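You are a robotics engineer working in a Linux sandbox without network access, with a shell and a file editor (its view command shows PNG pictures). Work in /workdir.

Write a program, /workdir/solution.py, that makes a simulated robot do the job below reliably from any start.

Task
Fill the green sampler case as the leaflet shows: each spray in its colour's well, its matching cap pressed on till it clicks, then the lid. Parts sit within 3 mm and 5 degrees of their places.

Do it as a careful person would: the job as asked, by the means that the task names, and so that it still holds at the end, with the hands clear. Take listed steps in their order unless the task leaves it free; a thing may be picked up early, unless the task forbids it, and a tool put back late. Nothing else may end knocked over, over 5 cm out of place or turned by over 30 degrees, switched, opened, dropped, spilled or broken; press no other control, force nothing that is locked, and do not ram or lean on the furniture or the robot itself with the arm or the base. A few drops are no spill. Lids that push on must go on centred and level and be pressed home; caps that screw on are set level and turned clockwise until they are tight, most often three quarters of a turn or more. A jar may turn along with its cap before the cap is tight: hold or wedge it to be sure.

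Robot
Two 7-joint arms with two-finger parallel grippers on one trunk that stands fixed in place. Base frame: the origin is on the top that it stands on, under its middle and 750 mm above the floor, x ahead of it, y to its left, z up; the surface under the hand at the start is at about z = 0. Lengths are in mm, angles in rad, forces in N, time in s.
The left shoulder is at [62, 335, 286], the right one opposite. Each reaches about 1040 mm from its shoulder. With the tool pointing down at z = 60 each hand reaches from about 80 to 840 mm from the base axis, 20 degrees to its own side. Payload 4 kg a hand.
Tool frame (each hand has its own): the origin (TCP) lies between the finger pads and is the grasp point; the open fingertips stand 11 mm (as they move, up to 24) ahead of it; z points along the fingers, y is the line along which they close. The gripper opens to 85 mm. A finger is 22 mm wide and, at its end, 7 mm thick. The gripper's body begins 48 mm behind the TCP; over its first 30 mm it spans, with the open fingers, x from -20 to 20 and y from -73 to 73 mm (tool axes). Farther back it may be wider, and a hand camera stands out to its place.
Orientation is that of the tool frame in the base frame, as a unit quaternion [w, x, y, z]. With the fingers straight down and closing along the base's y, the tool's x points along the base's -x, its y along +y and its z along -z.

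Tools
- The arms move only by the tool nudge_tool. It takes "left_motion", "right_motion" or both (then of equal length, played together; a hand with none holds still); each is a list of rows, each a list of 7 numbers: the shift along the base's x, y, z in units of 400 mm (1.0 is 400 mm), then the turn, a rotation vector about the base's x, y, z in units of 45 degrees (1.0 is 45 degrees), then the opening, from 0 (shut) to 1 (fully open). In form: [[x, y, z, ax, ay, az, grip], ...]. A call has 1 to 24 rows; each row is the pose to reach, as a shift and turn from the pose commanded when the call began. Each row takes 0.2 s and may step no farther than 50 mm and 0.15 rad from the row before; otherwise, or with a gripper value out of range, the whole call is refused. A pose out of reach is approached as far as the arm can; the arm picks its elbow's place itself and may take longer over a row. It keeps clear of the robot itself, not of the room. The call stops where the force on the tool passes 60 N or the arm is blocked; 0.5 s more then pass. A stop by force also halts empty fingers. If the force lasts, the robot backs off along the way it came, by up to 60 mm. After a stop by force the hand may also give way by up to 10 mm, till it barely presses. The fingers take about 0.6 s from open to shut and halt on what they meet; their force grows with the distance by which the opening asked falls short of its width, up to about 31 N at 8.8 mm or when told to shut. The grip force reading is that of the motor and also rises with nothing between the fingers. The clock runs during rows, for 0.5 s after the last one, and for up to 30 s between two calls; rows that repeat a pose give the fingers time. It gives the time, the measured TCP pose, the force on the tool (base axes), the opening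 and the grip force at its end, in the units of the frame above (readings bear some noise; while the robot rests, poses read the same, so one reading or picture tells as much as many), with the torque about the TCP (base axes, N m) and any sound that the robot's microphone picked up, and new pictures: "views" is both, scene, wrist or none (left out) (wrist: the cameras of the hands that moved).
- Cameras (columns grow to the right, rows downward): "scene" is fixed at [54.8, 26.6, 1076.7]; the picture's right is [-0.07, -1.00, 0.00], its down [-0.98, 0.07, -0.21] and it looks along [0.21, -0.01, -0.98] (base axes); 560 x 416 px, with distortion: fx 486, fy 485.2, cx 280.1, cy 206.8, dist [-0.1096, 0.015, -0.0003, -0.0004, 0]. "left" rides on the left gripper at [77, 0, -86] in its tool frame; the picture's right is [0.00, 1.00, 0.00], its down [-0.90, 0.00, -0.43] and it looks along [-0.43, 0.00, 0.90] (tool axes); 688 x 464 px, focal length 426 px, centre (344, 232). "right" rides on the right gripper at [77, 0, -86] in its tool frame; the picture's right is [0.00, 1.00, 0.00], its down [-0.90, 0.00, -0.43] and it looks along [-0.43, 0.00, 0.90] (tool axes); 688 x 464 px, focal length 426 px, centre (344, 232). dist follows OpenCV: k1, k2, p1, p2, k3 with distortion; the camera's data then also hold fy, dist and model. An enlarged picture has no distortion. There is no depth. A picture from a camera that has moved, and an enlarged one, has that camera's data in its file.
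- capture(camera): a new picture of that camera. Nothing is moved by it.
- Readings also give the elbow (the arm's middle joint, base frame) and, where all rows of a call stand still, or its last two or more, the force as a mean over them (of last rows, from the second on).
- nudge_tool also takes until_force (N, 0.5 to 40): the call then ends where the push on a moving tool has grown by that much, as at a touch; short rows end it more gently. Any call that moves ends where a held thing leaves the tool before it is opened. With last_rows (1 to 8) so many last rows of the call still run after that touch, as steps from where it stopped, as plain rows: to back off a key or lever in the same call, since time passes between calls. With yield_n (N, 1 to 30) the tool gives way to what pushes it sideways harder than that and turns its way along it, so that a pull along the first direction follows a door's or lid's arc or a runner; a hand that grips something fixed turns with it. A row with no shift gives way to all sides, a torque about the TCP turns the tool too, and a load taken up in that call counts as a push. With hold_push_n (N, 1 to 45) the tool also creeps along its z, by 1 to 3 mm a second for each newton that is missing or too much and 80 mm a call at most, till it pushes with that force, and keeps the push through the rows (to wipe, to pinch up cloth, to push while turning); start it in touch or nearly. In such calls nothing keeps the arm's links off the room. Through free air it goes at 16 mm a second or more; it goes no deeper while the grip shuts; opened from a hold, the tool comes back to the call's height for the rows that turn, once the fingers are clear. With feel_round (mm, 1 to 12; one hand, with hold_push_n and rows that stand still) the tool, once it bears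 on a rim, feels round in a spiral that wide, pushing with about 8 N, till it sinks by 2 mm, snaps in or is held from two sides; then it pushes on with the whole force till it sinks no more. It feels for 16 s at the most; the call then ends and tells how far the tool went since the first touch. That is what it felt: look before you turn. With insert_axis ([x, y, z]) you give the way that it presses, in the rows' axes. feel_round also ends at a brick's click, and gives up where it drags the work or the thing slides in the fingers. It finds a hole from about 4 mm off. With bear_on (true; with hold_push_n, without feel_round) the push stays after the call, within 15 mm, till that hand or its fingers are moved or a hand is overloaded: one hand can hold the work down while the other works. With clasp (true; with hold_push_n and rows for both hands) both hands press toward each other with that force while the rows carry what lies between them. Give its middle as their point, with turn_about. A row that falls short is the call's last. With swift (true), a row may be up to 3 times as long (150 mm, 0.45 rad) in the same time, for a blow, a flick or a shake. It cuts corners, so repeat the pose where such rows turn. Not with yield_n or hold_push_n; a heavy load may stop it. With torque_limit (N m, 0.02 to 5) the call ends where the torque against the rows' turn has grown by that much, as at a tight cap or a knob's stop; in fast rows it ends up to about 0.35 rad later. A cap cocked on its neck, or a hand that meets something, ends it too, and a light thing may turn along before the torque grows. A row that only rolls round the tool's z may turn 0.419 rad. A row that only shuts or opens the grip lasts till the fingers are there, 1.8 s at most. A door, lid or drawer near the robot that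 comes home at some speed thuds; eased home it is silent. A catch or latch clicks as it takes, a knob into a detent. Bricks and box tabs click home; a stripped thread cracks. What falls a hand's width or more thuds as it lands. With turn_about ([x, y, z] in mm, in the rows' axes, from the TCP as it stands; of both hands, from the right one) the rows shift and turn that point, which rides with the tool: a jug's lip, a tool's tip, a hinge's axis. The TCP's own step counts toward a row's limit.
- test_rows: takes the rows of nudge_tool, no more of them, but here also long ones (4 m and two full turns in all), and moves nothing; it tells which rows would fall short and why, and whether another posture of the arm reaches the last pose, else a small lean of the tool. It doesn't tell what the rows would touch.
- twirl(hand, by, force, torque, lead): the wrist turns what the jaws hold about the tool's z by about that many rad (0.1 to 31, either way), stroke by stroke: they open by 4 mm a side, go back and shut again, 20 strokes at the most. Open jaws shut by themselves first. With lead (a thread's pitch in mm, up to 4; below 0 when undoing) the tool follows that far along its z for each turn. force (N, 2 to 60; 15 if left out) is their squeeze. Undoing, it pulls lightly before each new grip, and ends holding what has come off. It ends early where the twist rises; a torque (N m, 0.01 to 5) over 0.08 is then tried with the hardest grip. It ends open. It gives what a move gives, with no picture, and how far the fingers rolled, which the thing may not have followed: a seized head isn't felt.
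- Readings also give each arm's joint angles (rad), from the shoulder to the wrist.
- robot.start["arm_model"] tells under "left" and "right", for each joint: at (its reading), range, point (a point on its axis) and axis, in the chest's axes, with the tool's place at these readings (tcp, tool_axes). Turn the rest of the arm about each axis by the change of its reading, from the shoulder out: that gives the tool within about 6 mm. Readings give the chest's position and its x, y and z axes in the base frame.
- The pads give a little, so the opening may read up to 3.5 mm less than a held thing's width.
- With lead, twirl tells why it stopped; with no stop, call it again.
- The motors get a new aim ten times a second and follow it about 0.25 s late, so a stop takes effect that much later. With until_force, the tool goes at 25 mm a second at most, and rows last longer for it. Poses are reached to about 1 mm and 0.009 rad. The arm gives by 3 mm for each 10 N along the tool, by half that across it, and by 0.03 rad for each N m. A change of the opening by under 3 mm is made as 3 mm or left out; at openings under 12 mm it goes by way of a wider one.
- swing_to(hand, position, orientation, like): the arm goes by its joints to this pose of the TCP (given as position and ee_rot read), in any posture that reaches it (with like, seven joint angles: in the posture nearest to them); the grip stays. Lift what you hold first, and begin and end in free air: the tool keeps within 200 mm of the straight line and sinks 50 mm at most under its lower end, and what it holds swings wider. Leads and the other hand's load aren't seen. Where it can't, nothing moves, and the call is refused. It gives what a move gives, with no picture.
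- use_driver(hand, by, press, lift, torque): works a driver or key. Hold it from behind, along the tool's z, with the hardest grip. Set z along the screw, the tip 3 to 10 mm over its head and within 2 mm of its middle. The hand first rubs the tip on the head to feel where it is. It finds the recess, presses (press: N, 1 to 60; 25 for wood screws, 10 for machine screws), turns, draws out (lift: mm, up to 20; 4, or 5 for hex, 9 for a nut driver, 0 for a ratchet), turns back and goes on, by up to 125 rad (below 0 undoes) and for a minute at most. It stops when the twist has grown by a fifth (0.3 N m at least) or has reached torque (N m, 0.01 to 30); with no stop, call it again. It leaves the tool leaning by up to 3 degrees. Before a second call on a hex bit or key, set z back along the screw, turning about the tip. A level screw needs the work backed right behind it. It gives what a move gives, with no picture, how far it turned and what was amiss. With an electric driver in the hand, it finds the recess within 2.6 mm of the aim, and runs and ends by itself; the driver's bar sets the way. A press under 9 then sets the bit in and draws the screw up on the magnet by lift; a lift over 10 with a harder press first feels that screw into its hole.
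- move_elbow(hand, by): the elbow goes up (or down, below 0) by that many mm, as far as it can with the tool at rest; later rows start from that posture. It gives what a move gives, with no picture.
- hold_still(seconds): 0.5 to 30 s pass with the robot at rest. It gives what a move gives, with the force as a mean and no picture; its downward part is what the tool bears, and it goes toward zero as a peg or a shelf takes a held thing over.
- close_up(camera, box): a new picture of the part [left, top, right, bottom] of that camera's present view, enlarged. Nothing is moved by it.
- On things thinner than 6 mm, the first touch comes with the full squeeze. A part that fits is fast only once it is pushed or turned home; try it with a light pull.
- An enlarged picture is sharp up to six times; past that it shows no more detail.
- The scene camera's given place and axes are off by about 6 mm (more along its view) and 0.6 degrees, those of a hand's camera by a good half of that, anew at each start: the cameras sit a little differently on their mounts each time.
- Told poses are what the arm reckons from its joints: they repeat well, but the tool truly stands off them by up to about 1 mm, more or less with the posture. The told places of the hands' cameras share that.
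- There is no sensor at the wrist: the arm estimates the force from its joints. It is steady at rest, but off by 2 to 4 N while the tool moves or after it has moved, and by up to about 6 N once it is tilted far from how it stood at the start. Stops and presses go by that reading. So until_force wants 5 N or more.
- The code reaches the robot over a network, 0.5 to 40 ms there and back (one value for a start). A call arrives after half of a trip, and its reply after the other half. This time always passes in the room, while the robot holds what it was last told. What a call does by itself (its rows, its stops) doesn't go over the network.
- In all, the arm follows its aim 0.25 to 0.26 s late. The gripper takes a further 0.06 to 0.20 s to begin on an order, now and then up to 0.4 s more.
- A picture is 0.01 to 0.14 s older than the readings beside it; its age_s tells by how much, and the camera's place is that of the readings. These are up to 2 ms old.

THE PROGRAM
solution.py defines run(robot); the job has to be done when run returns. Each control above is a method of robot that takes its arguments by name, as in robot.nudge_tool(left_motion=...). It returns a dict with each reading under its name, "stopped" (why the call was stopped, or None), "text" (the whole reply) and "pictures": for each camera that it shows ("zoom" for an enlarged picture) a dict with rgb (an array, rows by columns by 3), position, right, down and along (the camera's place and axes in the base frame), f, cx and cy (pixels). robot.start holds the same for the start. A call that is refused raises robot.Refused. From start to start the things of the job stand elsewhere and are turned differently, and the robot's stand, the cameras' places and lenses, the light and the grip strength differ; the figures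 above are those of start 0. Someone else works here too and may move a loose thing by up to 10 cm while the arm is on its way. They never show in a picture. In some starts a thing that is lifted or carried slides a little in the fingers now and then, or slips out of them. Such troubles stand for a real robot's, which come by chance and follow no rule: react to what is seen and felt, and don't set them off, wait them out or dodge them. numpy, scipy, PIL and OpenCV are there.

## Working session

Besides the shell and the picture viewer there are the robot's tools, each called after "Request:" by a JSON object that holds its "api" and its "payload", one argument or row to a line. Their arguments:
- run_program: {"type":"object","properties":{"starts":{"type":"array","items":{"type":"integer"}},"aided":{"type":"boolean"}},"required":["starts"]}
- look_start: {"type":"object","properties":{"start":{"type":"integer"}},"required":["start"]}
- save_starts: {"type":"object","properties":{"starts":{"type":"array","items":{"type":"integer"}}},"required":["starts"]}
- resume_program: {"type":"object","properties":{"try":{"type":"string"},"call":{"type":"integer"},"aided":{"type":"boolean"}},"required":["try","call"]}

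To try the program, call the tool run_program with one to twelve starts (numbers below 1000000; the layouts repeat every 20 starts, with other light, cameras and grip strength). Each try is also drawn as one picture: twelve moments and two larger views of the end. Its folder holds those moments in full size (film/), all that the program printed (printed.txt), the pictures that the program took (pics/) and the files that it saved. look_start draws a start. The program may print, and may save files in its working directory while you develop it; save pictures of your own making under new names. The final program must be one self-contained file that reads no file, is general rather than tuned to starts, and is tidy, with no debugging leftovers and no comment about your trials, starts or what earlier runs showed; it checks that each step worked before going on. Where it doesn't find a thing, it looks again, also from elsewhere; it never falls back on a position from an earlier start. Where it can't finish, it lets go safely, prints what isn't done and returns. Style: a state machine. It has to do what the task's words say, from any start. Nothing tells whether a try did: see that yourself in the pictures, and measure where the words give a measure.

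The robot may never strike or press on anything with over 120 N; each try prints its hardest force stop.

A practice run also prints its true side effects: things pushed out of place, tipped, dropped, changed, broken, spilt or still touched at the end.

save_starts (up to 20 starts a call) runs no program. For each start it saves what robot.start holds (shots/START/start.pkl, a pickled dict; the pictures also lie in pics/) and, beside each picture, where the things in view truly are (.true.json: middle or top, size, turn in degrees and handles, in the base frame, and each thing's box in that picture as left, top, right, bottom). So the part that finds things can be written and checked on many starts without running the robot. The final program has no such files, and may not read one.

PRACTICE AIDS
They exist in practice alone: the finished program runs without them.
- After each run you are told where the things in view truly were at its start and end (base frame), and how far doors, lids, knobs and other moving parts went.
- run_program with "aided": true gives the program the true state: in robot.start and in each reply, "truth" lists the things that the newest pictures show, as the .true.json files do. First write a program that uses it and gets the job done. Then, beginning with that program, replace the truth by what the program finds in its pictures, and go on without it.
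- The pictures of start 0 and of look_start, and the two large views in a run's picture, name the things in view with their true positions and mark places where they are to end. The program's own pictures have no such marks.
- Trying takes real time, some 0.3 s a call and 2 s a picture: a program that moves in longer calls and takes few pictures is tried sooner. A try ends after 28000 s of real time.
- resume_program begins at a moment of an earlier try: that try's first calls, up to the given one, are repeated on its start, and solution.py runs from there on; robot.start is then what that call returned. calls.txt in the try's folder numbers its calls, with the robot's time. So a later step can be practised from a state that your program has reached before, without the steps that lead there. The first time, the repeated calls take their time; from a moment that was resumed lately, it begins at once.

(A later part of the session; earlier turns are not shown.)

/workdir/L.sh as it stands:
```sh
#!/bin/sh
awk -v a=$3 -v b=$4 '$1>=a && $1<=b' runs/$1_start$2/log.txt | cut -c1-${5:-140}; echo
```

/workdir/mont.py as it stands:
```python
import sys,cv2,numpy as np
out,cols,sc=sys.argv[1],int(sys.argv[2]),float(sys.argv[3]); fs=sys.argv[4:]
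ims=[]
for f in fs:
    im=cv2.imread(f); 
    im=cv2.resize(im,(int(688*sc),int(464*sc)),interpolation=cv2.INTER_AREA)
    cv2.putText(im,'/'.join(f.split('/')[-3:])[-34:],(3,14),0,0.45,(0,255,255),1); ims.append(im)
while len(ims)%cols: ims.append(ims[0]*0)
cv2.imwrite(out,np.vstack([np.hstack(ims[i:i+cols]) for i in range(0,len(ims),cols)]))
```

Request:
{"api": "run_program", "payload": {
  "starts": [66,61,62,63,65,68,69,70,71,72,73,74],
  "aided": true
}}

```text
start 66: the program ran to its end; ended at 893 s after 455 calls; force stops 0; side effects: none; picture: runs/046_start66/film.png
truly, at the start (base frame, mm): sampler case middle [378.0, 52.0, 25.0], turned 93.0 degrees; foam insert middle [406.0, 319.0, 32.0], turned 99.0 degrees; sampler lid middle [384.0, -212.0, 44.0], turned -94.0 degrees; yellow sample spray middle [271.0, 160.0, 44.0], turned -89.0 degrees; pink sample spray middle [269.0, 304.0, 44.0], turned -89.0 degrees; purple sample spray middle [272.0, 112.0, 44.0], turned -89.0 degrees; blue sample spray middle [270.0, 256.0, 44.0], turned -89.0 degrees; orange sample spray middle [270.0, 208.0, 44.0], turned -89.0 degrees; pink spray cap middle [326.0, -379.0, 8.0], turned -13.0 degrees; purple spray cap middle [452.0, -319.0, 18.0], turned 90.0 degrees; blue spray cap middle [264.0, -263.0, 18.0], turned -40.0 degrees; orange spray cap middle [391.0, -347.0, 8.0], turned -123.0 degrees; sampler leaflet middle [593.0, 89.0, 133.0], turned -88.0 degrees; sampler kit board middle [332.0, 5.0, 11.0], turned -89.0 degrees
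truly, at the end (base frame, mm): sampler case middle [389.0, 52.0, 25.0], turned 94.0 degrees; foam insert middle [389.0, 52.0, 35.0], turned 94.0 degrees; sampler lid middle [389.0, 51.0, 76.0], turned -86.0 degrees; yellow sample spray middle [394.0, -13.0, 67.0], turned 96.0 degrees; pink sample spray middle [392.0, 20.0, 67.0], turned -51.0 degrees; purple sample spray middle [390.0, 52.0, 67.0], turned -11.0 degrees; blue sample spray middle [387.0, 83.0, 67.0], turned -24.0 degrees; orange sample spray middle [386.0, 116.0, 67.0], turned 23.0 degrees; yellow spray cap middle [394.0, -13.0, 95.0], turned -11.0 degrees; pink spray cap middle [392.0, 20.0, 95.0], turned -101.0 degrees; purple spray cap middle [390.0, 52.0, 95.0], turned 118.0 degrees; blue spray cap middle [387.0, 83.0, 95.0], turned 78.0 degrees; orange spray cap middle [386.0, 116.0, 95.0], turned 148.0 degrees

start 61: the program ran to its end; ended at 930 s after 460 calls; force stops 0; side effects: none; picture: runs/046_start61/film.png
truly, at the start (base frame, mm): sampler case middle [327.0, 53.0, 25.0], turned 136.0 degrees; foam insert middle [323.0, 314.0, 32.0], turned -112.0 degrees; sampler lid middle [362.0, -226.0, 44.0], turned -90.0 degrees; yellow sample spray middle [222.0, 165.0, 44.0], turned -90.0 degrees; pink sample spray middle [222.0, 309.0, 44.0], turned -90.0 degrees; purple sample spray middle [222.0, 117.0, 44.0], turned -90.0 degrees; blue sample spray middle [222.0, 261.0, 44.0], turned -90.0 degrees; orange sample spray middle [222.0, 213.0, 44.0], turned -90.0 degrees; yellow spray cap middle [259.0, -172.0, 18.0], turned -153.0 degrees; pink spray cap middle [215.0, -320.0, 18.0], turned -19.0 degrees; purple spray cap middle [117.0, -125.0, 8.0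], turned -145.0 degrees; blue spray cap middle [284.0, -343.0, 8.0], turned -93.0 degrees; orange spray cap middle [166.0, -224.0, 18.0], turned -152.0 degrees; sampler leaflet middle [561.0, 57.0, 133.0], turned -86.0 degrees; sampler kit board middle [280.0, 9.0, 11.0], turned -90.0 degrees
truly, at the end (base frame, mm): sampler case middle [322.0, 53.0, 25.0], turned 136.0 degrees; foam insert middle [321.0, 54.0, 35.0], turned 136.0 degrees; sampler lid middle [321.0, 54.0, 76.0], turned 136.0 degrees; yellow sample spray middle [368.0, 9.0, 67.0], turned 118.0 degrees; pink sample spray middle [344.0, 32.0, 67.0], turned 96.0 degrees; purple sample spray middle [321.0, 54.0, 67.0], turned 86.0 degrees; blue sample spray middle [298.0, 77.0, 67.0], turned 155.0 degrees; orange sample spray middle [275.0, 99.0, 67.0], turned -144.0 degrees; yellow spray cap middle [368.0, 9.0, 95.0], turned -68.0 degrees; pink spray cap middle [344.0, 32.0, 95.0], turned 150.0 degrees; purple spray cap middle [321.0, 54.0, 95.0], turned -167.0 degrees; blue spray cap middle [298.0, 77.0, 95.0], turned 40.0 degrees; orange spray cap middle [275.0, 99.0, 95.0], turned 141.0 degrees

start 62: the program ran to its end; ended at 929 s after 459 calls; force stops 0; side effects: none; picture: runs/046_start62/film.png
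truly, at the start (base frame, mm): sampler case middle [365.0, 25.0, 25.0], turned 28.0 degrees; foam insert middle [486.0, 332.0, 30.0], turned 23.0 degrees; sampler lid middle [381.0, -199.0, 44.0], turned 95.0 degrees; yellow sample spray middle [275.0, 199.0, 44.0], turned -90.0 degrees; pink sample spray middle [275.0, 343.0, 44.0], turned -90.0 degrees; purple sample spray middle [275.0, 151.0, 44.0], turned -90.0 degrees; blue sample spray middle [275.0, 295.0, 44.0], turned -90.0 degrees; orange sample spray middle [275.0, 247.0, 44.0], turned -90.0 degrees; yellow spray cap middle [290.0, -250.0, 18.0], turned -98.0 degrees; pink spray cap middle [362.0, -72.0, 18.0], turned 134.0 degrees; purple spray cap middle [187.0, -185.0, 9.0], turned -159.0 degrees; blue spray cap middle [228.0, -136.0, 18.0], turned -94.0 degrees; orange spray cap middle [262.0, -310.0, 9.0], turned -158.0 degrees; sampler leaflet middle [606.0, 20.0, 133.0], turned -87.0 degrees; sampler kit board middle [333.0, 43.0, 11.0], turned -90.0 degrees
truly, at the end (base frame, mm): sampler case middle [374.0, 32.0, 25.0], turned 28.0 degrees; foam insert middle [374.0, 33.0, 35.0], turned 28.0 degrees; sampler lid middle [374.0, 34.0, 76.0], turned -152.0 degrees; yellow sample spray middle [317.0, 3.0, 67.0], turned 59.0 degrees; pink sample spray middle [346.0, 19.0, 67.0], turned -82.0 degrees; purple sample spray middle [374.0, 33.0, 67.0], turned 28.0 degrees; blue sample spray middle [403.0, 49.0, 67.0], turned -77.0 degrees; orange sample spray middle [431.0, 63.0, 67.0], turned -35.0 degrees; yellow spray cap middle [317.0, 3.0, 95.0], turned -147.0 degrees; pink spray cap middle [346.0, 19.0, 95.0], turned 13.0 degrees; purple spray cap middle [374.0, 33.0, 95.0], turned 12.0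 degrees; blue spray cap middle [403.0, 49.0, 95.0], turned 43.0 degrees; orange spray cap middle [431.0, 63.0, 95.0], turned 43.0 degrees

start 63: the program ran to its end; ended at 907 s after 457 calls; force stops 0; side effects: none; picture: runs/046_start63/film.png
truly, at the start (base frame, mm): sampler case middle [298.0, -45.0, 25.0], turned -134.0 degrees; foam insert middle [398.0, 310.0, 32.0], turned -67.0 degrees; sampler lid middle [364.0, -235.0, 44.0], turned -90.0 degrees; yellow sample spray middle [223.0, 156.0, 44.0], turned -90.0 degrees; pink sample spray middle [223.0, 300.0, 44.0], turned -90.0 degrees; purple sample spray middle [223.0, 108.0, 44.0], turned -90.0 degrees; blue sample spray middle [223.0, 252.0, 44.0], turned -90.0 degrees; orange sample spray middle [223.0, 204.0, 44.0], turned -90.0 degrees; pink spray cap middle [428.0, -292.0, 9.0], turned -79.0 degrees; purple spray cap middle [230.0, -282.0, 18.0], turned 103.0 degrees; blue spray cap middle [148.0, -364.0, 9.0], turned 62.0 degrees; orange spray cap middle [283.0, -212.0, 18.0], turned -60.0 degrees; sampler leaflet middle [572.0, -37.0, 133.0], turned -94.0 degrees; sampler kit board middle [281.0, 0.0, 11.0], turned -90.0 degrees
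truly, at the end (base frame, mm): sampler case middle [297.0, -43.0, 25.0], turned -134.0 degrees; foam insert middle [297.0, -42.0, 35.0], turned -134.0 degrees; sampler lid middle [297.0, -41.0, 76.0], turned 46.0 degrees; yellow sample spray middle [340.0, 5.0, 67.0], turned -138.0 degrees; pink sample spray middle [318.0, -19.0, 67.0], turned 20.0 degrees; purple sample spray middle [296.0, -41.0, 67.0], turned 136.0 degrees; blue sample spray middle [274.0, -65.0, 67.0], turned -114.0 degrees; orange sample spray middle [253.0, -88.0, 67.0], turned 140.0 degrees; yellow spray cap middle [340.0, 5.0, 95.0], turned 32.0 degrees; pink spray cap middle [318.0, -19.0, 95.0], turned -119.0 degrees; purple spray cap middle [296.0, -41.0, 95.0], turned 161.0 degrees; blue spray cap middle [274.0, -65.0, 95.0], turned -149.0 degrees; orange spray cap middle [253.0, -88.0, 95.0], turned -168.0 degrees

start 65: the program ran to its end; ended at 838 s after 432 calls; force stops 0; side effects: none; picture: runs/046_start65/film.png
truly, at the start (base frame, mm): sampler case middle [212.0, 40.0, 25.0], turned 169.0 degrees; foam insert middle [320.0, 254.0, 32.0], turned -90.0 degrees; sampler lid middle [418.0, -268.0, 44.0], turned 2.0 degrees; yellow sample spray middle [223.0, 156.0, 44.0], turned -90.0 degrees; pink sample spray middle [223.0, 300.0, 44.0], turned -90.0 degrees; purple sample spray middle [223.0, 108.0, 44.0], turned -90.0 degrees; blue sample spray middle [223.0, 252.0, 44.0], turned -90.0 degrees; orange sample spray middle [223.0, 204.0, 44.0], turned -90.0 degrees; yellow spray cap middle [256.0, -291.0, 17.0], turned 87.0 degrees; pink spray cap middle [133.0, -193.0, 9.0], turned -137.0 degrees; purple spray cap middle [132.0, -354.0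, 8.0], turned -125.0 degrees; blue spray cap middle [311.0, -184.0, 17.0], turned 79.0 degrees; orange spray cap middle [273.0, -221.0, 17.0], turned 45.0 degrees; sampler leaflet middle [555.0, 58.0, 133.0], turned -86.0 degrees; sampler kit board middle [281.0, 0.0, 11.0], turned -90.0 degrees
truly, at the end (base frame, mm): sampler case middle [218.0, 44.0, 25.0], turned 170.0 degrees; foam insert middle [219.0, 44.0, 35.0], turned -10.0 degrees; sampler lid middle [220.0, 45.0, 76.0], turned 170.0 degrees; yellow sample spray middle [156.0, 57.0, 67.0], turned 55.0 degrees; pink sample spray middle [188.0, 51.0, 67.0], turned -46.0 degrees; purple sample spray middle [220.0, 45.0, 67.0], turned 65.0 degrees; blue sample spray middle [251.0, 39.0, 67.0], turned 160.0 degrees; orange sample spray middle [283.0, 33.0, 67.0], turned -74.0 degrees; yellow spray cap middle [156.0, 57.0, 95.0], turned -125.0 degrees; pink spray cap middle [188.0, 51.0, 95.0], turned 32.0 degrees; purple spray cap middle [220.0, 45.0, 95.0], turned 65.0 degrees; blue spray cap middle [251.0, 39.0, 95.0], turned 5.0 degrees; orange spray cap middle [283.0, 33.0, 95.0], turned 5.0 degrees

start 68: the program ran to its end; ended at 876 s after 439 calls; force stops 0; side effects: none; picture: runs/046_start68/film.png
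truly, at the start (base frame, mm): sampler case middle [318.0, -37.0, 25.0], turned 77.0 degrees; foam insert middle [322.0, 292.0, 32.0], turned 142.0 degrees; sampler lid middle [361.0, -236.0, 44.0], turned -90.0 degrees; yellow sample spray middle [220.0, 155.0, 44.0], turned -90.0 degrees; pink sample spray middle [219.0, 299.0, 44.0], turned -90.0 degrees; purple sample spray middle [220.0, 107.0, 44.0], turned -90.0 degrees; blue sample spray middle [219.0, 251.0, 44.0], turned -90.0 degrees; orange sample spray middle [220.0, 203.0, 44.0], turned -90.0 degrees; yellow spray cap middle [300.0, 136.0, 18.0], turned -162.0 degrees; pink spray cap middle [273.0, -279.0, 18.0], turned -12.0 degrees; purple spray cap middle [125.0, -289.0, 11.0], turned -156.0 degrees; blue spray cap middle [182.0, -270.0, 18.0], turned 58.0 degrees; orange spray cap middle [198.0, -149.0, 18.0], turned 165.0 degrees; sampler leaflet middle [559.0, -61.0, 133.0], turned -84.0 degrees; sampler kit board middle [278.0, -1.0, 11.0], turned -90.0 degrees
truly, at the end (base frame, mm): sampler case middle [317.0, -33.0, 25.0], turned 77.0 degrees; foam insert middle [317.0, -33.0, 35.0], turned 77.0 degrees; sampler lid middle [317.0, -32.0, 76.0], turned 77.0 degrees; yellow sample spray middle [303.0, -95.0, 67.0], turned -19.0 degrees; pink sample spray middle [309.0, -64.0, 67.0], turned 38.0 degrees; purple sample spray middle [316.0, -32.0, 67.0], turned 30.0 degrees; blue sample spray middle [324.0, -1.0, 67.0], turned -97.0 degrees; orange sample spray middle [331.0, 31.0, 67.0], turned 0.0 degrees; yellow spray cap middle [303.0, -95.0, 95.0], turned -178.0 degrees; pink spray cap middle [309.0, -64.0, 95.0], turned 92.0 degrees; purple spray cap middle [316.0, -32.0, 95.0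], turned -28.0 degrees; blue spray cap middle [324.0, -1.0, 95.0], turned 97.0 degrees; orange spray cap middle [331.0, 31.0, 95.0], turned 121.0 degrees

start 69: the program ran to its end; ended at 786 s after 405 calls; force stops 0; side effects: none; picture: runs/046_start69/film.png
truly, at the start (base frame, mm): sampler case middle [349.0, 71.0, 25.0], turned 17.0 degrees; foam insert middle [417.0, 360.0, 32.0], turned -165.0 degrees; sampler lid middle [441.0, -132.0, 44.0], turned -93.0 degrees; yellow sample spray middle [274.0, 206.0, 44.0], turned -90.0 degrees; pink sample spray middle [274.0, 350.0, 44.0], turned -90.0 degrees; purple sample spray middle [274.0, 158.0, 44.0], turned -90.0 degrees; blue sample spray middle [274.0, 302.0, 44.0], turned -90.0 degrees; orange sample spray middle [274.0, 254.0, 44.0], turned -90.0 degrees; yellow spray cap middle [345.0, -107.0, 17.0], turned 20.0 degrees; pink spray cap middle [177.0, -250.0, 9.0], turned 145.0 degrees; purple spray cap middle [329.0, -285.0, 18.0], turned 88.0 degrees; blue spray cap middle [207.0, -317.0, 9.0], turned -98.0 degrees; orange spray cap middle [205.0, -169.0, 17.0], turned -40.0 degrees; sampler leaflet middle [599.0, 81.0, 133.0], turned -95.0 degrees; sampler kit board middle [331.0, 50.0, 11.0], turned -90.0 degrees
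truly, at the end (base frame, mm): sampler case middle [357.0, 74.0, 25.0], turned 16.0 degrees; foam insert middle [357.0, 75.0, 35.0], turned 16.0 degrees; sampler lid middle [357.0, 75.0, 76.0], turned 16.0 degrees; yellow sample spray middle [296.0, 58.0, 67.0], turned -74.0 degrees; pink sample spray middle [327.0, 67.0, 67.0], turned -91.0 degrees; purple sample spray middle [358.0, 75.0, 67.0], turned 18.0 degrees; blue sample spray middle [389.0, 84.0, 67.0], turned -91.0 degrees; orange sample spray middle [420.0, 93.0, 67.0], turned -53.0 degrees; yellow spray cap middle [296.0, 58.0, 95.0], turned -147.0 degrees; pink spray cap middle [327.0, 67.0, 95.0], turned 15.0 degrees; purple spray cap middle [358.0, 75.0, 95.0], turned 31.0 degrees; blue spray cap middle [389.0, 84.0, 95.0], turned 36.0 degrees; orange spray cap middle [420.0, 93.0, 95.0], turned 32.0 degrees

start 70: the program ran to its end; ended at 857 s after 453 calls; force stops 0; side effects: none; picture: runs/046_start70/film.png
truly, at the start (base frame, mm): sampler case middle [252.0, 52.0, 25.0], turned 128.0 degrees; foam insert middle [423.0, 191.0, 32.0], turned 109.0 degrees; sampler lid middle [407.0, -166.0, 44.0], turned -91.0 degrees; yellow sample spray middle [275.0, 228.0, 44.0], turned -91.0 degrees; pink sample spray middle [277.0, 372.0, 44.0], turned -91.0 degrees; purple sample spray middle [274.0, 180.0, 44.0], turned -91.0 degrees; blue sample spray middle [277.0, 324.0, 44.0], turned -91.0 degrees; orange sample spray middle [276.0, 276.0, 44.0], turned -91.0 degrees; yellow spray cap middle [239.0, -142.0, 18.0], turned 18.0 degrees; pink spray cap middle [224.0, -102.0, 18.0], turned -119.0 degrees; purple spray cap middle [308.0, -64.0, 18.0], turned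 -72.0 degrees; blue spray cap middle [338.0, -235.0, 18.0], turned 9.0 degrees; orange spray cap middle [307.0, -181.0, 18.0], turned 51.0 degrees; sampler leaflet middle [622.0, -43.0, 133.0], turned -92.0 degrees; sampler kit board middle [329.0, 71.0, 11.0], turned -91.0 degrees
truly, at the end (base frame, mm): sampler case middle [256.0, 56.0, 25.0], turned 127.0 degrees; foam insert middle [257.0, 55.0, 35.0], turned 127.0 degrees; sampler lid middle [257.0, 56.0, 76.0], turned -53.0 degrees; yellow sample spray middle [296.0, 5.0, 67.0], turned -18.0 degrees; pink sample spray middle [276.0, 30.0, 67.0], turned 77.0 degrees; purple sample spray middle [257.0, 56.0, 67.0], turned -6.0 degrees; blue sample spray middle [238.0, 80.0, 67.0], turned -159.0 degrees; orange sample spray middle [218.0, 107.0, 67.0], turned -134.0 degrees; yellow spray cap middle [296.0, 5.0, 95.0], turned -37.0 degrees; pink spray cap middle [276.0, 30.0, 95.0], turned -156.0 degrees; purple spray cap middle [257.0, 56.0, 95.0], turned 2.0 degrees; blue spray cap middle [238.0, 80.0, 95.0], turned 73.0 degrees; orange spray cap middle [218.0, 107.0, 95.0], turned 101.0 degrees

start 71: the program ran to its end; ended at 965 s after 478 calls; force stops 0; side effects: none; picture: runs/046_start71/film.png
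truly, at the start (base frame, mm): sampler case middle [317.0, -2.0, 25.0], turned -56.0 degrees; foam insert middle [324.0, 225.0, 32.0], turned 132.0 degrees; sampler lid middle [335.0, -222.0, 44.0], turned 16.0 degrees; yellow sample spray middle [223.0, 156.0, 44.0], turned -90.0 degrees; pink sample spray middle [223.0, 300.0, 44.0], turned -90.0 degrees; purple sample spray middle [223.0, 108.0, 44.0], turned -90.0 degrees; blue sample spray middle [223.0, 252.0, 44.0], turned -90.0 degrees; orange sample spray middle [223.0, 204.0, 44.0], turned -90.0 degrees; yellow spray cap middle [216.0, -316.0, 18.0], turned 74.0 degrees; pink spray cap middle [186.0, -264.0, 18.0], turned 59.0 degrees; purple spray cap middle [426.0, -297.0, 11.0], turned 12.0 degrees; blue spray cap middle [322.0, -359.0, 9.0], turned -59.0 degrees; orange spray cap middle [221.0, -116.0, 18.0], turned 82.0 degrees; sampler leaflet middle [551.0, -89.0, 133.0], turned -90.0 degrees; sampler kit board middle [281.0, 0.0, 11.0], turned -90.0 degrees
truly, at the end (base frame, mm): sampler case middle [318.0, 4.0, 25.0], turned -56.0 degrees; foam insert middle [319.0, 4.0, 35.0], turned 124.0 degrees; sampler lid middle [319.0, 3.0, 76.0], turned 124.0 degrees; yellow sample spray middle [355.0, -50.0, 67.0], turned -1.0 degrees; pink sample spray middle [336.0, -23.0, 67.0], turned 98.0 degrees; purple sample spray middle [319.0, 4.0, 67.0], turned -172.0 degrees; blue sample spray middle [301.0, 30.0, 67.0], turned -38.0 degrees; orange sample spray middle [283.0, 57.0, 67.0], turned -150.0 degrees; yellow spray cap middle [355.0, -50.0, 95.0], turned -110.0 degrees; pink spray cap middle [336.0, -23.0, 95.0], turned 139.0 degrees; purple spray cap middle [319.0, 4.0, 95.0], turned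 12.0 degrees; blue spray cap middle [301.0, 30.0, 95.0], turned -140.0 degrees; orange spray cap middle [283.0, 57.0, 95.0], turned 159.0 degrees

start 72: the program ran to its end; ended at 901 s after 467 calls; force stops 0; side effects: none; picture: runs/046_start72/film.png
truly, at the start (base frame, mm): sampler case middle [363.0, 16.0, 25.0], turned -96.0 degrees; foam insert middle [405.0, 352.0, 32.0], turned -14.0 degrees; sampler lid middle [404.0, -193.0, 44.0], turned -91.0 degrees; yellow sample spray middle [272.0, 201.0, 44.0], turned -91.0 degrees; pink sample spray middle [275.0, 345.0, 44.0], turned -91.0 degrees; purple sample spray middle [271.0, 153.0, 44.0], turned -91.0 degrees; blue sample spray middle [274.0, 297.0, 44.0], turned -91.0 degrees; orange sample spray middle [273.0, 249.0, 44.0], turned -91.0 degrees; yellow spray cap middle [305.0, 159.0, 18.0], turned 91.0 degrees; pink spray cap middle [242.0, -333.0, 9.0], turned 46.0 degrees; purple spray cap middle [334.0, -281.0, 18.0], turned 64.0 degrees; blue spray cap middle [476.0, -281.0, 9.0], turned -51.0 degrees; orange spray cap middle [170.0, -265.0, 8.0], turned 139.0 degrees; sampler leaflet middle [626.0, 88.0, 133.0], turned -92.0 degrees; sampler kit board middle [326.0, 44.0, 11.0], turned -91.0 degrees
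truly, at the end (base frame, mm): sampler case middle [360.0, 13.0, 25.0], turned -96.0 degrees; foam insert middle [360.0, 14.0, 35.0], turned -96.0 degrees; sampler lid middle [360.0, 14.0, 76.0], turned 84.0 degrees; yellow sample spray middle [367.0, 77.0, 67.0], turned -3.0 degrees; pink sample spray middle [364.0, 46.0, 67.0], turned 149.0 degrees; purple sample spray middle [360.0, 14.0, 67.0], turned -94.0 degrees; blue sample spray middle [357.0, -17.0, 67.0], turned 156.0 degrees; orange sample spray middle [354.0, -50.0, 67.0], turned -170.0 degrees; yellow spray cap middle [367.0, 77.0, 95.0], turned 89.0 degrees; pink spray cap middle [364.0, 46.0, 95.0], turned -110.0 degrees; purple spray cap middle [360.0, 14.0, 95.0], turned -81.0 degrees; blue spray cap middle [357.0, -17.0, 95.0], turned 180.0 degrees; orange spray cap middle [354.0, -50.0, 95.0], turned -1.0 degrees

start 73: the program ran to its end; ended at 985 s after 500 calls; force stops 0; side effects: none; picture: runs/046_start73/film.png
truly, at the start (base frame, mm): sampler case middle [368.0, 20.0, 25.0], turned 177.0 degrees; foam insert middle [397.0, 360.0, 32.0], turned -116.0 degrees; sampler lid middle [415.0, -188.0, 44.0], turned -88.0 degrees; yellow sample spray middle [262.0, 199.0, 44.0], turned -88.0 degrees; pink sample spray middle [257.0, 343.0, 44.0], turned -88.0 degrees; purple sample spray middle [264.0, 151.0, 44.0], turned -88.0 degrees; blue sample spray middle [259.0, 295.0, 44.0], turned -88.0 degrees; orange sample spray middle [261.0, 247.0, 44.0], turned -88.0 degrees; yellow spray cap middle [324.0, -246.0, 18.0], turned -54.0 degrees; pink spray cap middle [278.0, -309.0, 9.0], turned -13.0 degrees; purple spray cap middle [224.0, 173.0, 18.0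], turned -60.0 degrees; blue spray cap middle [345.0, -150.0, 18.0], turned -131.0 degrees; orange spray cap middle [223.0, -240.0, 18.0], turned 12.0 degrees; sampler leaflet middle [600.0, 107.0, 133.0], turned -93.0 degrees; sampler kit board middle [325.0, 45.0, 11.0], turned -88.0 degrees
truly, at the end (base frame, mm): sampler case middle [376.0, 14.0, 25.0], turned 177.0 degrees; foam insert middle [375.0, 14.0, 35.0], turned -3.0 degrees; sampler lid middle [374.0, 14.0, 76.0], turned 177.0 degrees; yellow sample spray middle [311.0, 18.0, 67.0], turned -98.0 degrees; pink sample spray middle [343.0, 16.0, 67.0], turned -127.0 degrees; purple sample spray middle [375.0, 14.0, 67.0], turned 3.0 degrees; blue sample spray middle [407.0, 12.0, 67.0], turned -150.0 degrees; orange sample spray middle [439.0, 10.0, 67.0], turned -28.0 degrees; yellow spray cap middle [311.0, 18.0, 95.0], turned 162.0 degrees; pink spray cap middle [343.0, 16.0, 95.0], turned -32.0 degrees; purple spray cap middle [375.0, 14.0, 95.0], turned -18.0 degrees; blue spray cap middle [407.0, 12.0, 95.0], turned -54.0 degrees; orange spray cap middle [439.0, 10.0, 95.0], turned 42.0 degrees

start 74: the program ran to its end; ended at 974 s after 492 calls; force stops 0; side effects: none; picture: runs/046_start74/film.png
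truly, at the start (base frame, mm): sampler case middle [382.0, 42.0, 25.0], turned -132.0 degrees; foam insert middle [394.0, 206.0, 32.0], turned 144.0 degrees; sampler lid middle [405.0, -209.0, 44.0], turned -74.0 degrees; yellow sample spray middle [274.0, 200.0, 44.0], turned -90.0 degrees; pink sample spray middle [274.0, 344.0, 44.0], turned -90.0 degrees; purple sample spray middle [274.0, 152.0, 44.0], turned -90.0 degrees; blue sample spray middle [274.0, 296.0, 44.0], turned -90.0 degrees; orange sample spray middle [274.0, 248.0, 44.0], turned -90.0 degrees; yellow spray cap middle [250.0, -140.0, 18.0], turned -48.0 degrees; pink spray cap middle [233.0, -322.0, 9.0], turned 1.0 degrees; purple spray cap middle [186.0, -113.0, 11.0], turned 135.0 degrees; blue spray cap middle [185.0, -221.0, 8.0], turned 175.0 degrees; orange spray cap middle [318.0, -175.0, 18.0], turned 11.0 degrees; sampler leaflet middle [607.0, 32.0, 133.0], turned -87.0 degrees; sampler kit board middle [331.0, 44.0, 11.0], turned -90.0 degrees
truly, at the end (base frame, mm): sampler case middle [385.0, 49.0, 25.0], turned -132.0 degrees; foam insert middle [385.0, 50.0, 35.0], turned 48.0 degrees; sampler lid middle [385.0, 50.0, 76.0], turned 48.0 degrees; yellow sample spray middle [342.0, 2.0, 67.0], turned 50.0 degrees; pink sample spray middle [364.0, 27.0, 67.0], turned -59.0 degrees; purple sample spray middle [385.0, 50.0, 67.0], turned 48.0 degrees; blue sample spray middle [407.0, 74.0, 67.0], turned -65.0 degrees; orange sample spray middle [428.0, 98.0, 67.0], turned -27.0 degrees; yellow spray cap middle [342.0, 2.0, 95.0], turned -157.0 degrees; pink spray cap middle [364.0, 27.0, 95.0], turned 56.0 degrees; purple spray cap middle [385.0, 50.0, 95.0], turned 119.0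 degrees; blue spray cap middle [407.0, 74.0, 95.0], turned 62.0 degrees; orange spray cap middle [428.0, 98.0, 95.0], turned 53.0 degrees
```

```bash
cd /workdir; cat s.sh; ./s.sh 046 190 | grep -v -E "filled|UNSEEN.* 0.00 |STOP"
```

```text
#!/bin/sh
# summary of runs
for d in runs/$1_*; do echo "== $d"; grep -E "PRINT|STOP|UNSEEN|NOT FOUND|NOGRIP|heard (thud|cr)" $d/log.txt | cut -c1-${2:-130}; grep -A12 Traceback $d/printed.txt 2>/dev/null | tail -6; done
== runs/046_start61
== runs/046_start62
== runs/046_start63
650 PRINT Trouble: the right arm stopped short (out of reach).
== runs/046_start65
== runs/046_start66
649 PRINT Trouble: the blue cap did not go home.
806 PRINT Trouble: the right arm could not rise (stopped in row 8 (right hand): the held thing left the tool; the commanded pose is now the measured one).
854 PRINT Trouble: the lid did not go home.
== runs/046_start68
== runs/046_start69
323 heard thud
323 PRINT Trouble: the right arm stopped short (stopped in row 1 (right hand): the held thing left the tool; the commanded pose is now the measured one).
== runs/046_start70
568 PRINT Trouble: the purple cap did not go home.
736 PRINT Trouble: the orange cap is not where it was.
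== runs/046_start71
== runs/046_start72
== runs/046_start73
700 heard thud
700 PRINT Trouble: the left arm stopped short (stopped in row 10 (left hand): the held thing left the tool; the commanded pose is now the measured one).
929   UNSEEN lid 0.40 0.74 [-1.1 -4.7  0.9 -0.2 -3.3 -0.5] err [  3.6 -64.4  -0.2] k120
929 PRINT Trouble: the lid is not where it was.
== runs/046_start74
729 PRINT Trouble: the left arm could not rise (stopped in row 6 (left hand): the held thing left the tool; the commanded pose is now the measured one).
917   UNSEEN lid 0.17 0.31 [11.   1.   1.1  0.7  0.5 -0.2] err [ 12.7 -75.6   0.1] k117
917 PRINT Trouble: the lid is not where it was.
```

```bash
cd /workdir && ./L.sh 046 66 632 670 150; echo; ./L.sh 046 66 795 900 150; echo;  ./L.sh 046 70 550 590 150; echo; ./L.sh 046 63 630 665 150
```

```text
641   see blue spray 0.94 1.63 [ 0.1 -1.5 -0.3 -0.3 -0.4  0. ] err [ 0.2 -1.  -1. ] k088 k089
645   grip 0.95 63 [-3.1 -0.  -0.  -0.1  5.4  0.2] 16.30 err [ 0.2 -5.7 -2.2] k090
649   seat False [-1.9  0.1 17.   0.1 -9.8  0.2] [2.  2.8 2.9]
649 PRINT Trouble: the blue cap did not go home.
649 RECOVER blue cap #326
651   grip 1.00 59 [ 3.   0.  -4.5 -0.  -0.4  0.1] 16.30 err [-0.1 -0.  -0.5] k091
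651 PLACE blue cap #328
655   see blue spray 0.90 1.55 [-0.3  0.2  0.4 -1.   0.5 -0. ] err [-0.  -0.8 -0.5] k092 k093
658   grip 1.00 59 [-0.1  0.   0.1 -0.   0.1  0. ] 16.30 err [ 0.1 -0.9 -1. ] k094
670 heard snap
670   felt 20 h -5.62
670   seat True [-1.   0.5 -5.3 -0.2  0.9 -0.5] [1.5 3.6 7.2]


797   see lid 0.98 1.34 [ 0.   0.2  0.5  0.1 -0.4 -0. ] err [ 1.4 -0.2 -0.6] k111
801   see lid 1.00 1.50 [-0.1  0.  -0.  -0.   0.   0. ] err [ 1.3 -0.2 -0.6] k112
806 STOP stopped in row 8 (right hand): the held thing left the tool; the commanded pose is now the measured one
806 PRINT Trouble: the right arm could not rise (stopped in row 8 (right hand): the held thing left the tool; the commanded pose is now the measured o
806 RECOVER lid #406
808 SEARCH lid #408
808   seek lid True 1.54 [ 366.1 -210.3   43.3] err [ 1.1 -0.3 -0.7] k113
808 PICK lid #409
808   plan right lean 0 0.44  cpu 0
817   see lid 1.00 1.32 [-0.2  0.3 -0.   0.1  0.1  0. ] err [ 0.9  0.  -0.8] k114
821   see lid 1.00 1.50 [ 0.1 -0.   0.   0.   0.2  0. ] err [ 1.   0.  -0.7] k115
828   grip 1.00 359 [-0.1  0.1 19.3 -0.  -0.5  0. ] 49.60 err [-0.7  0.  -2.5] k116
828 PLACE lid #421
834   see insert 0.94 1.34 [ 1.7  1.   0.8  0.1 -0.2  0.1] err [ 1.   0.3 -0.1] k117 k118
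840   grip 1.00 359 [-0.   0.   0.  -0.1  0.  -0. ] 49.60 err [-0.1  0.6 -1.8] k119
854   seat False [-2.3 -5.1 -2.5 -0.3 -0.1  0.3] [-0.3  0.9  5.1]
854 PRINT Trouble: the lid did not go home.
854 RECOVER lid #432
856   grip 1.00 350 [-0.  -0.1 -1.4  0.  -0.  -0.1] 49.20 err [ 0.3  0.4 -0.5] k120
856 PLACE lid #434
861   see insert 0.85 1.27 [ 4.6 -2.2  0.   0.1 -0.   0.4] err [ 0.6  1.1 -0.1] k121 k122
866   grip 1.00 350 [ 0.  -0.  -0.   0.   0.1  0. ] 49.20 err [ 0.1  0.  -1.5] k123
880   felt 8 h -0.98
880   seat True [-2.8 -3.9 -1.  -0.1 -0.1 -0. ] [-2.2 -0.7  1.2]
880   grip 1.00 349 [-0.  -0.  -0.2  0.   0.  -0. ] 49.20 err [ 0.7  0.6 -0.9] k124
883 VERIFY lid #448
883   see lid 1.00 1.32 [ 0.3 -0.   0.1  0.1 -0.1 -0. ] err [ 1.   0.6 -0.8] k125
883 FINISH lid #449
883 real time 1552.34
893 PRINT The sampler case is filled and closed.


553   see purple spray 0.87 1.58 [ 1.6  0.9  0.8  0.6 -0.7 -0. ] err [ 1.3  1.4 -1.7] k084 k085
560   grip 1.00 65 [-0.1  0.   0.1 -0.   0.1  0.1] 16.80 err [-0.1  0.9 -1.8] k086
568   seat False [ 0.1  0.2  6.3 -0.3 -0.   0.5] [-1.7 -1.   4.6]
568 PRINT Trouble: the purple cap did not go home.
568 RECOVER purple cap #308
569   grip 1.00 65 [ 0. -0. -0.  0.  0. -0.] 16.80 err [-0.3  0.9 -1.4] k087
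569 PLACE purple cap #310
579   see purple spray 0.90 1.64 [-2.4 -2.2  0.5 -1.5  1.4  0. ] err [-0.1  0.3 -1.2] k088 k089
582   grip 1.00 65 [ 0. -0.  0.  0. -0. -0.] 16.80 err [-0.4  0.4 -1.2] k090


630   see blue cap 0.88 1.33 [-0.1 -0.  -0.1 -0.1  0.   0. ] err [-0.1  0.9 -0.8] k082
637   see blue cap 0.94 1.37 [-0.1 -0.  -0.1  0.  -0.  -0. ] err [-0.3  0.9 -1.5] k083 k084
637   bore 0.45528477 [-0.5 -0.9 -0. ]
637 PICK blue cap #323
637   plan right lean 25 2.48  cpu 1
650 PRINT Trouble: the right arm stopped short (out of reach).
650 RECOVER blue cap #326
652 PICK blue cap #328
652   plan right lean 90 1.72 rest [200.    0.   17.5] [0.9 0.5 0. ] cpu 1
665   see blue cap 0.85 1.50 [ 0.6 -0.3 -0.2 -0.   0.   0. ] err [ 0.1 -0.  -1.3] k085
```

```bash
cd /workdir && for d in runs/03[3-9]_* runs/04[0-6]_*; do [ -f $d/log.txt ] && awk -v d=$d '/^[0-9]+ (PICK|PLACE|SET_DOWN)/{st=$2" "$3" "$4; t=$1} /STOP.*left the tool/{print d, $1, st, "dt", $1-t; f=1} f&&/seek .*True/{print "      ->",$0; f=0}' $d/log.txt; done | cut -c1-130; ls -d runs/03[3-9]_* runs/04[0-6]_* | wc -l
```

```text
runs/036_start4 761 SET_DOWN orange cap dt 3
      -> 763   seek orange cap True 1.26 [ 252.  -262.5   20. ] err [-0.  -0.5 -0. ] k094
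runs/037_start8 627 SET_DOWN purple cap dt 6
runs/038_start29 330 PLACE yellow cap dt 11
      -> 336   seek yellow cap True 1.37 [319.   -4.7  17.6] err [-0.  -0.7 -0.4] k047
runs/038_start29 401 PICK yellow cap dt 17
      -> 407   seek yellow cap True 1.46 [242.6 -73.2  17.5] err [ 0.6 -1.2 -0.5] k057
runs/038_start32 474 PLACE pink cap dt 13
      -> 476   seek pink cap True 1.23 [ 224.6 -281.1   20. ] err [-0.4 -0.1  0. ] k059
runs/038_start32 704 PLACE purple cap dt 3
      -> 706   seek purple cap True 1.18 [275.7  79.9  17.5] err [-0.3  5.9 -0.5] k085
runs/039_start22 104 PLACE insert #34 dt 2
      -> 106   seek insert True 1.36 [442.5 285.4  31. ] err [ 0.5 -0.6 -1. ] k003
runs/039_start22 507 SET_DOWN pink cap dt 11
      -> 512   seek pink cap True 1.41 [336.6 114.   17.8] err [-0.4  1.  -0.2] k070
runs/040_start42 398 PICK yellow cap dt 14
      -> 401   seek yellow cap True 1.66 [408.8 210.8  20.4] err [-1.2 -1.2  0.4] k053
runs/040_start47 392 PLACE pink cap dt 12
      -> 394   seek pink cap True 1.38 [101.9  -8.3   8.4] err [-0.1 -0.3 -0.6] k059
runs/043_start52 804 PICK orange cap dt 33
      -> 806   seek orange cap True 1.62 [212.3  -9.7  17.7] err [-0.7 -0.7 -0.3] k108
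runs/043_start66 378 PLACE yellow cap dt 4
      -> 381   seek yellow cap True 1.27 [245.9   7.1  17.5] err [ 1.9  0.1 -0.5] k053
runs/043_start66 429 PLACE yellow cap dt 3
      -> 431   seek yellow cap True 1.43 [245.   13.   17.7] err [ 1.  -0.  -0.3] k060
runs/046_start66 806 PICK lid #397 dt 19
      -> 808   seek lid True 1.54 [ 366.1 -210.3   43.3] err [ 1.1 -0.3 -0.7] k113
runs/046_start69 323 PLACE yellow cap dt 2
      -> 325   seek yellow cap True 1.50 [320.8 -68.9  17.6] err [-0.2  1.1 -0.4] k049
runs/046_start73 700 SET_DOWN blue cap dt 8
      -> 702   seek blue cap True 1.63 [403.8 164.1  17.6] err [-0.2  0.1 -0.4] k089
runs/046_start74 729 PICK blue cap dt 27
      -> 731   seek blue cap True 1.68 [358.5 196.8  17.4] err [-0.5 -1.2 -0.6] k091
88
```

```bash
cd /workdir && cat x_drop.py; cat L.sh
```

```text
WHAT='insert'; DROPS=[0]
@wrap(Job,'descend')
def _(old,self,target,short):
    arm=self.arm
    if arm.held and arm.held.name==WHAT and self.rest is None and DROPS[0]<3:
        DROPS[0]+=1; r=np.random.default_rng(int(self.link.readings['time']*100))
        off=arm.aim@shift(r.uniform(-40,40),r.uniform(-1,1)*(12,25,45)[DROPS[0]-1],0)@turn(Z,r.uniform(-1,1)*(5,25,40)[DROPS[0]-1])
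        arm.line(off); arm.set_opening(arm.width+8,3); note('DROP from',arm.load[:3,3]); 
        t=self.link.call('nudge_tool',**{arm.name+'_motion':[[0,0,0,0,0,0,arm.opening/85]]*5},views='scene').get('truth',[])
        note('TRUE',[(x['centre'],x['yaw'],x['tilt']) for x in t if WHAT in x['name']])
        raise Trouble('test drop')
    return old(self,target,short)
@wrap(Job,'choose')
def _(old,self):
    s=old(self)
    return State.END if WHAT=='insert' and self.steps[0].done else s
#!/bin/sh
awk -v a=$3 -v b=$4 '$1>=a && $1<=b' runs/$1_start$2/log.txt | cut -c1-${5:-140}; echo
```

```bash
cd /workdir && cat dbg.py | head -40; cat t_held.py; python3 mont.py my/m1.png 2 0.9 runs/046_start66/k090*.jpg runs/046_start66/k091*.jpg; grep -h -E " grip " runs/04[036]_*/log.txt | awk '{gsub(/[\[\]]/," "); if ($5^2+$7^2>4) print}' | cut -c1-110 | wc -l
```

```text
import pickle,cv2,numpy as np
def load(f): return pickle.load(open(f,'rb'))
def draw(view,items,k=1,gamma=1.0):
    "items: (shape, frame, bgr)"
    from core import apply,inv
    im=(255*(view.rgb[...,::-1]/255)**gamma).astype(np.uint8)
    im[view.hidden>0]=(im[view.hidden>0]*0.6+np.array([60,0,60])).astype(np.uint8)
    im=cv2.resize(im,None,fx=k,fy=k,interpolation=cv2.INTER_CUBIC)
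    for shape,T,col in items:
        e=shape(apply(inv(T),view.eye)); 
        for u,v in (view.project(apply(T,e[:,:3]))+.5)*k-.5:
            if abs(u)<1e4 and abs(v)<1e4: cv2.circle(im,(int(round(u*16)),int(round(v*16))),12,col,-1,cv2.LINE_AA,4)
    return im
def tile(ims,cols,out):
    h=max(i.shape[0] for i in ims); w=max(i.shape[1] for i in ims)
    ims=[cv2.copyMakeBorder(i,0,h-i.shape[0],0,w-i.shape[1],0) for i in ims]
    while len(ims)%cols: ims.append(ims[0]*0)
    cv2.imwrite(out,np.vstack([np.hstack(ims[i:i+cols]) for i in range(0,len(ims),cols)]))
def view(f):
    from core import View,tints
    d=load(f); v=View.__new__(View); v.__dict__.update(d); v.blockers=d.get("blockers",[]); v.rgb=v.rgb.astype(np.float32); v.tints=tints(cv2.GaussianBlur(v.rgb,(0,0),0.8)); return v
def kview(f):
    from core import View,tints,Solid
    d=load(f); v=View.__new__(View); v.__dict__.update(d); v.rgb=cv2.imdecode(d['jpg'],1)[...,::-1].astype(np.float32); v.tints=tints(cv2.GaussianBlur(v.rgb,(0,0),0.8))
    v.hidden=cv2.imdecode(d['png'],0); v.blockers=[Solid(*b) for b in d['blocks']]; return v
import re,glob,sys,numpy as np
from core import *
from dbg import kview
np.set_printoptions(precision=1,suppress=True,linewidth=200)
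sc=Scene(); T={t.name:t for t in sc.parts}
rows=[]
for lg in sorted(glob.glob('runs/03[6-9]_*/log.txt')):
    for l in open(lg):
        m=re.match(r'\d+ (PICK|PLACE|SET_DOWN) (.*) #',l)
        if m: name=m[2]
        m=re.match(r'\d+ +(grip|NOGRIP) (\S+) (\S+) \[(.*?)\] (\S+) err \[(.*?)\] (k\d+)',l)
        if m: rows.append((glob.glob(lg[:-7]+m[7]+'*.pkl')[0],name,float(m[2]),np.array(m[4].split(),float),float(m[5]),np.array(m[6].split(),float)))
out=[]
for f,name,sh,d,gap,err in rows[int(sys.argv[1])::2]:
    v=kview(f); th=T[name]; F=v.frame
    g=th.in_hand(nudged(F,-d/np.r_[1,1,1,57.3,57.3,57.3]),v,gap)
    if g is None: print(f[5:22],f[-13:-9],name,'NONE'); continue
    e=err+v.tool[:3,:3]@(g[:3,3]-F[:3,3]); out.append((norm(err),norm(e)))
    if norm(e-err)>0.7 or norm(e)>3.5: print(f[5:17],f[-13:-9],name,sh,err,'->',e,(difference(F,g)*57.3)[3:])
np.set_printoptions(precision=2);print(np.percentile(out,[10,50,90,98],axis=0).T)
44
```

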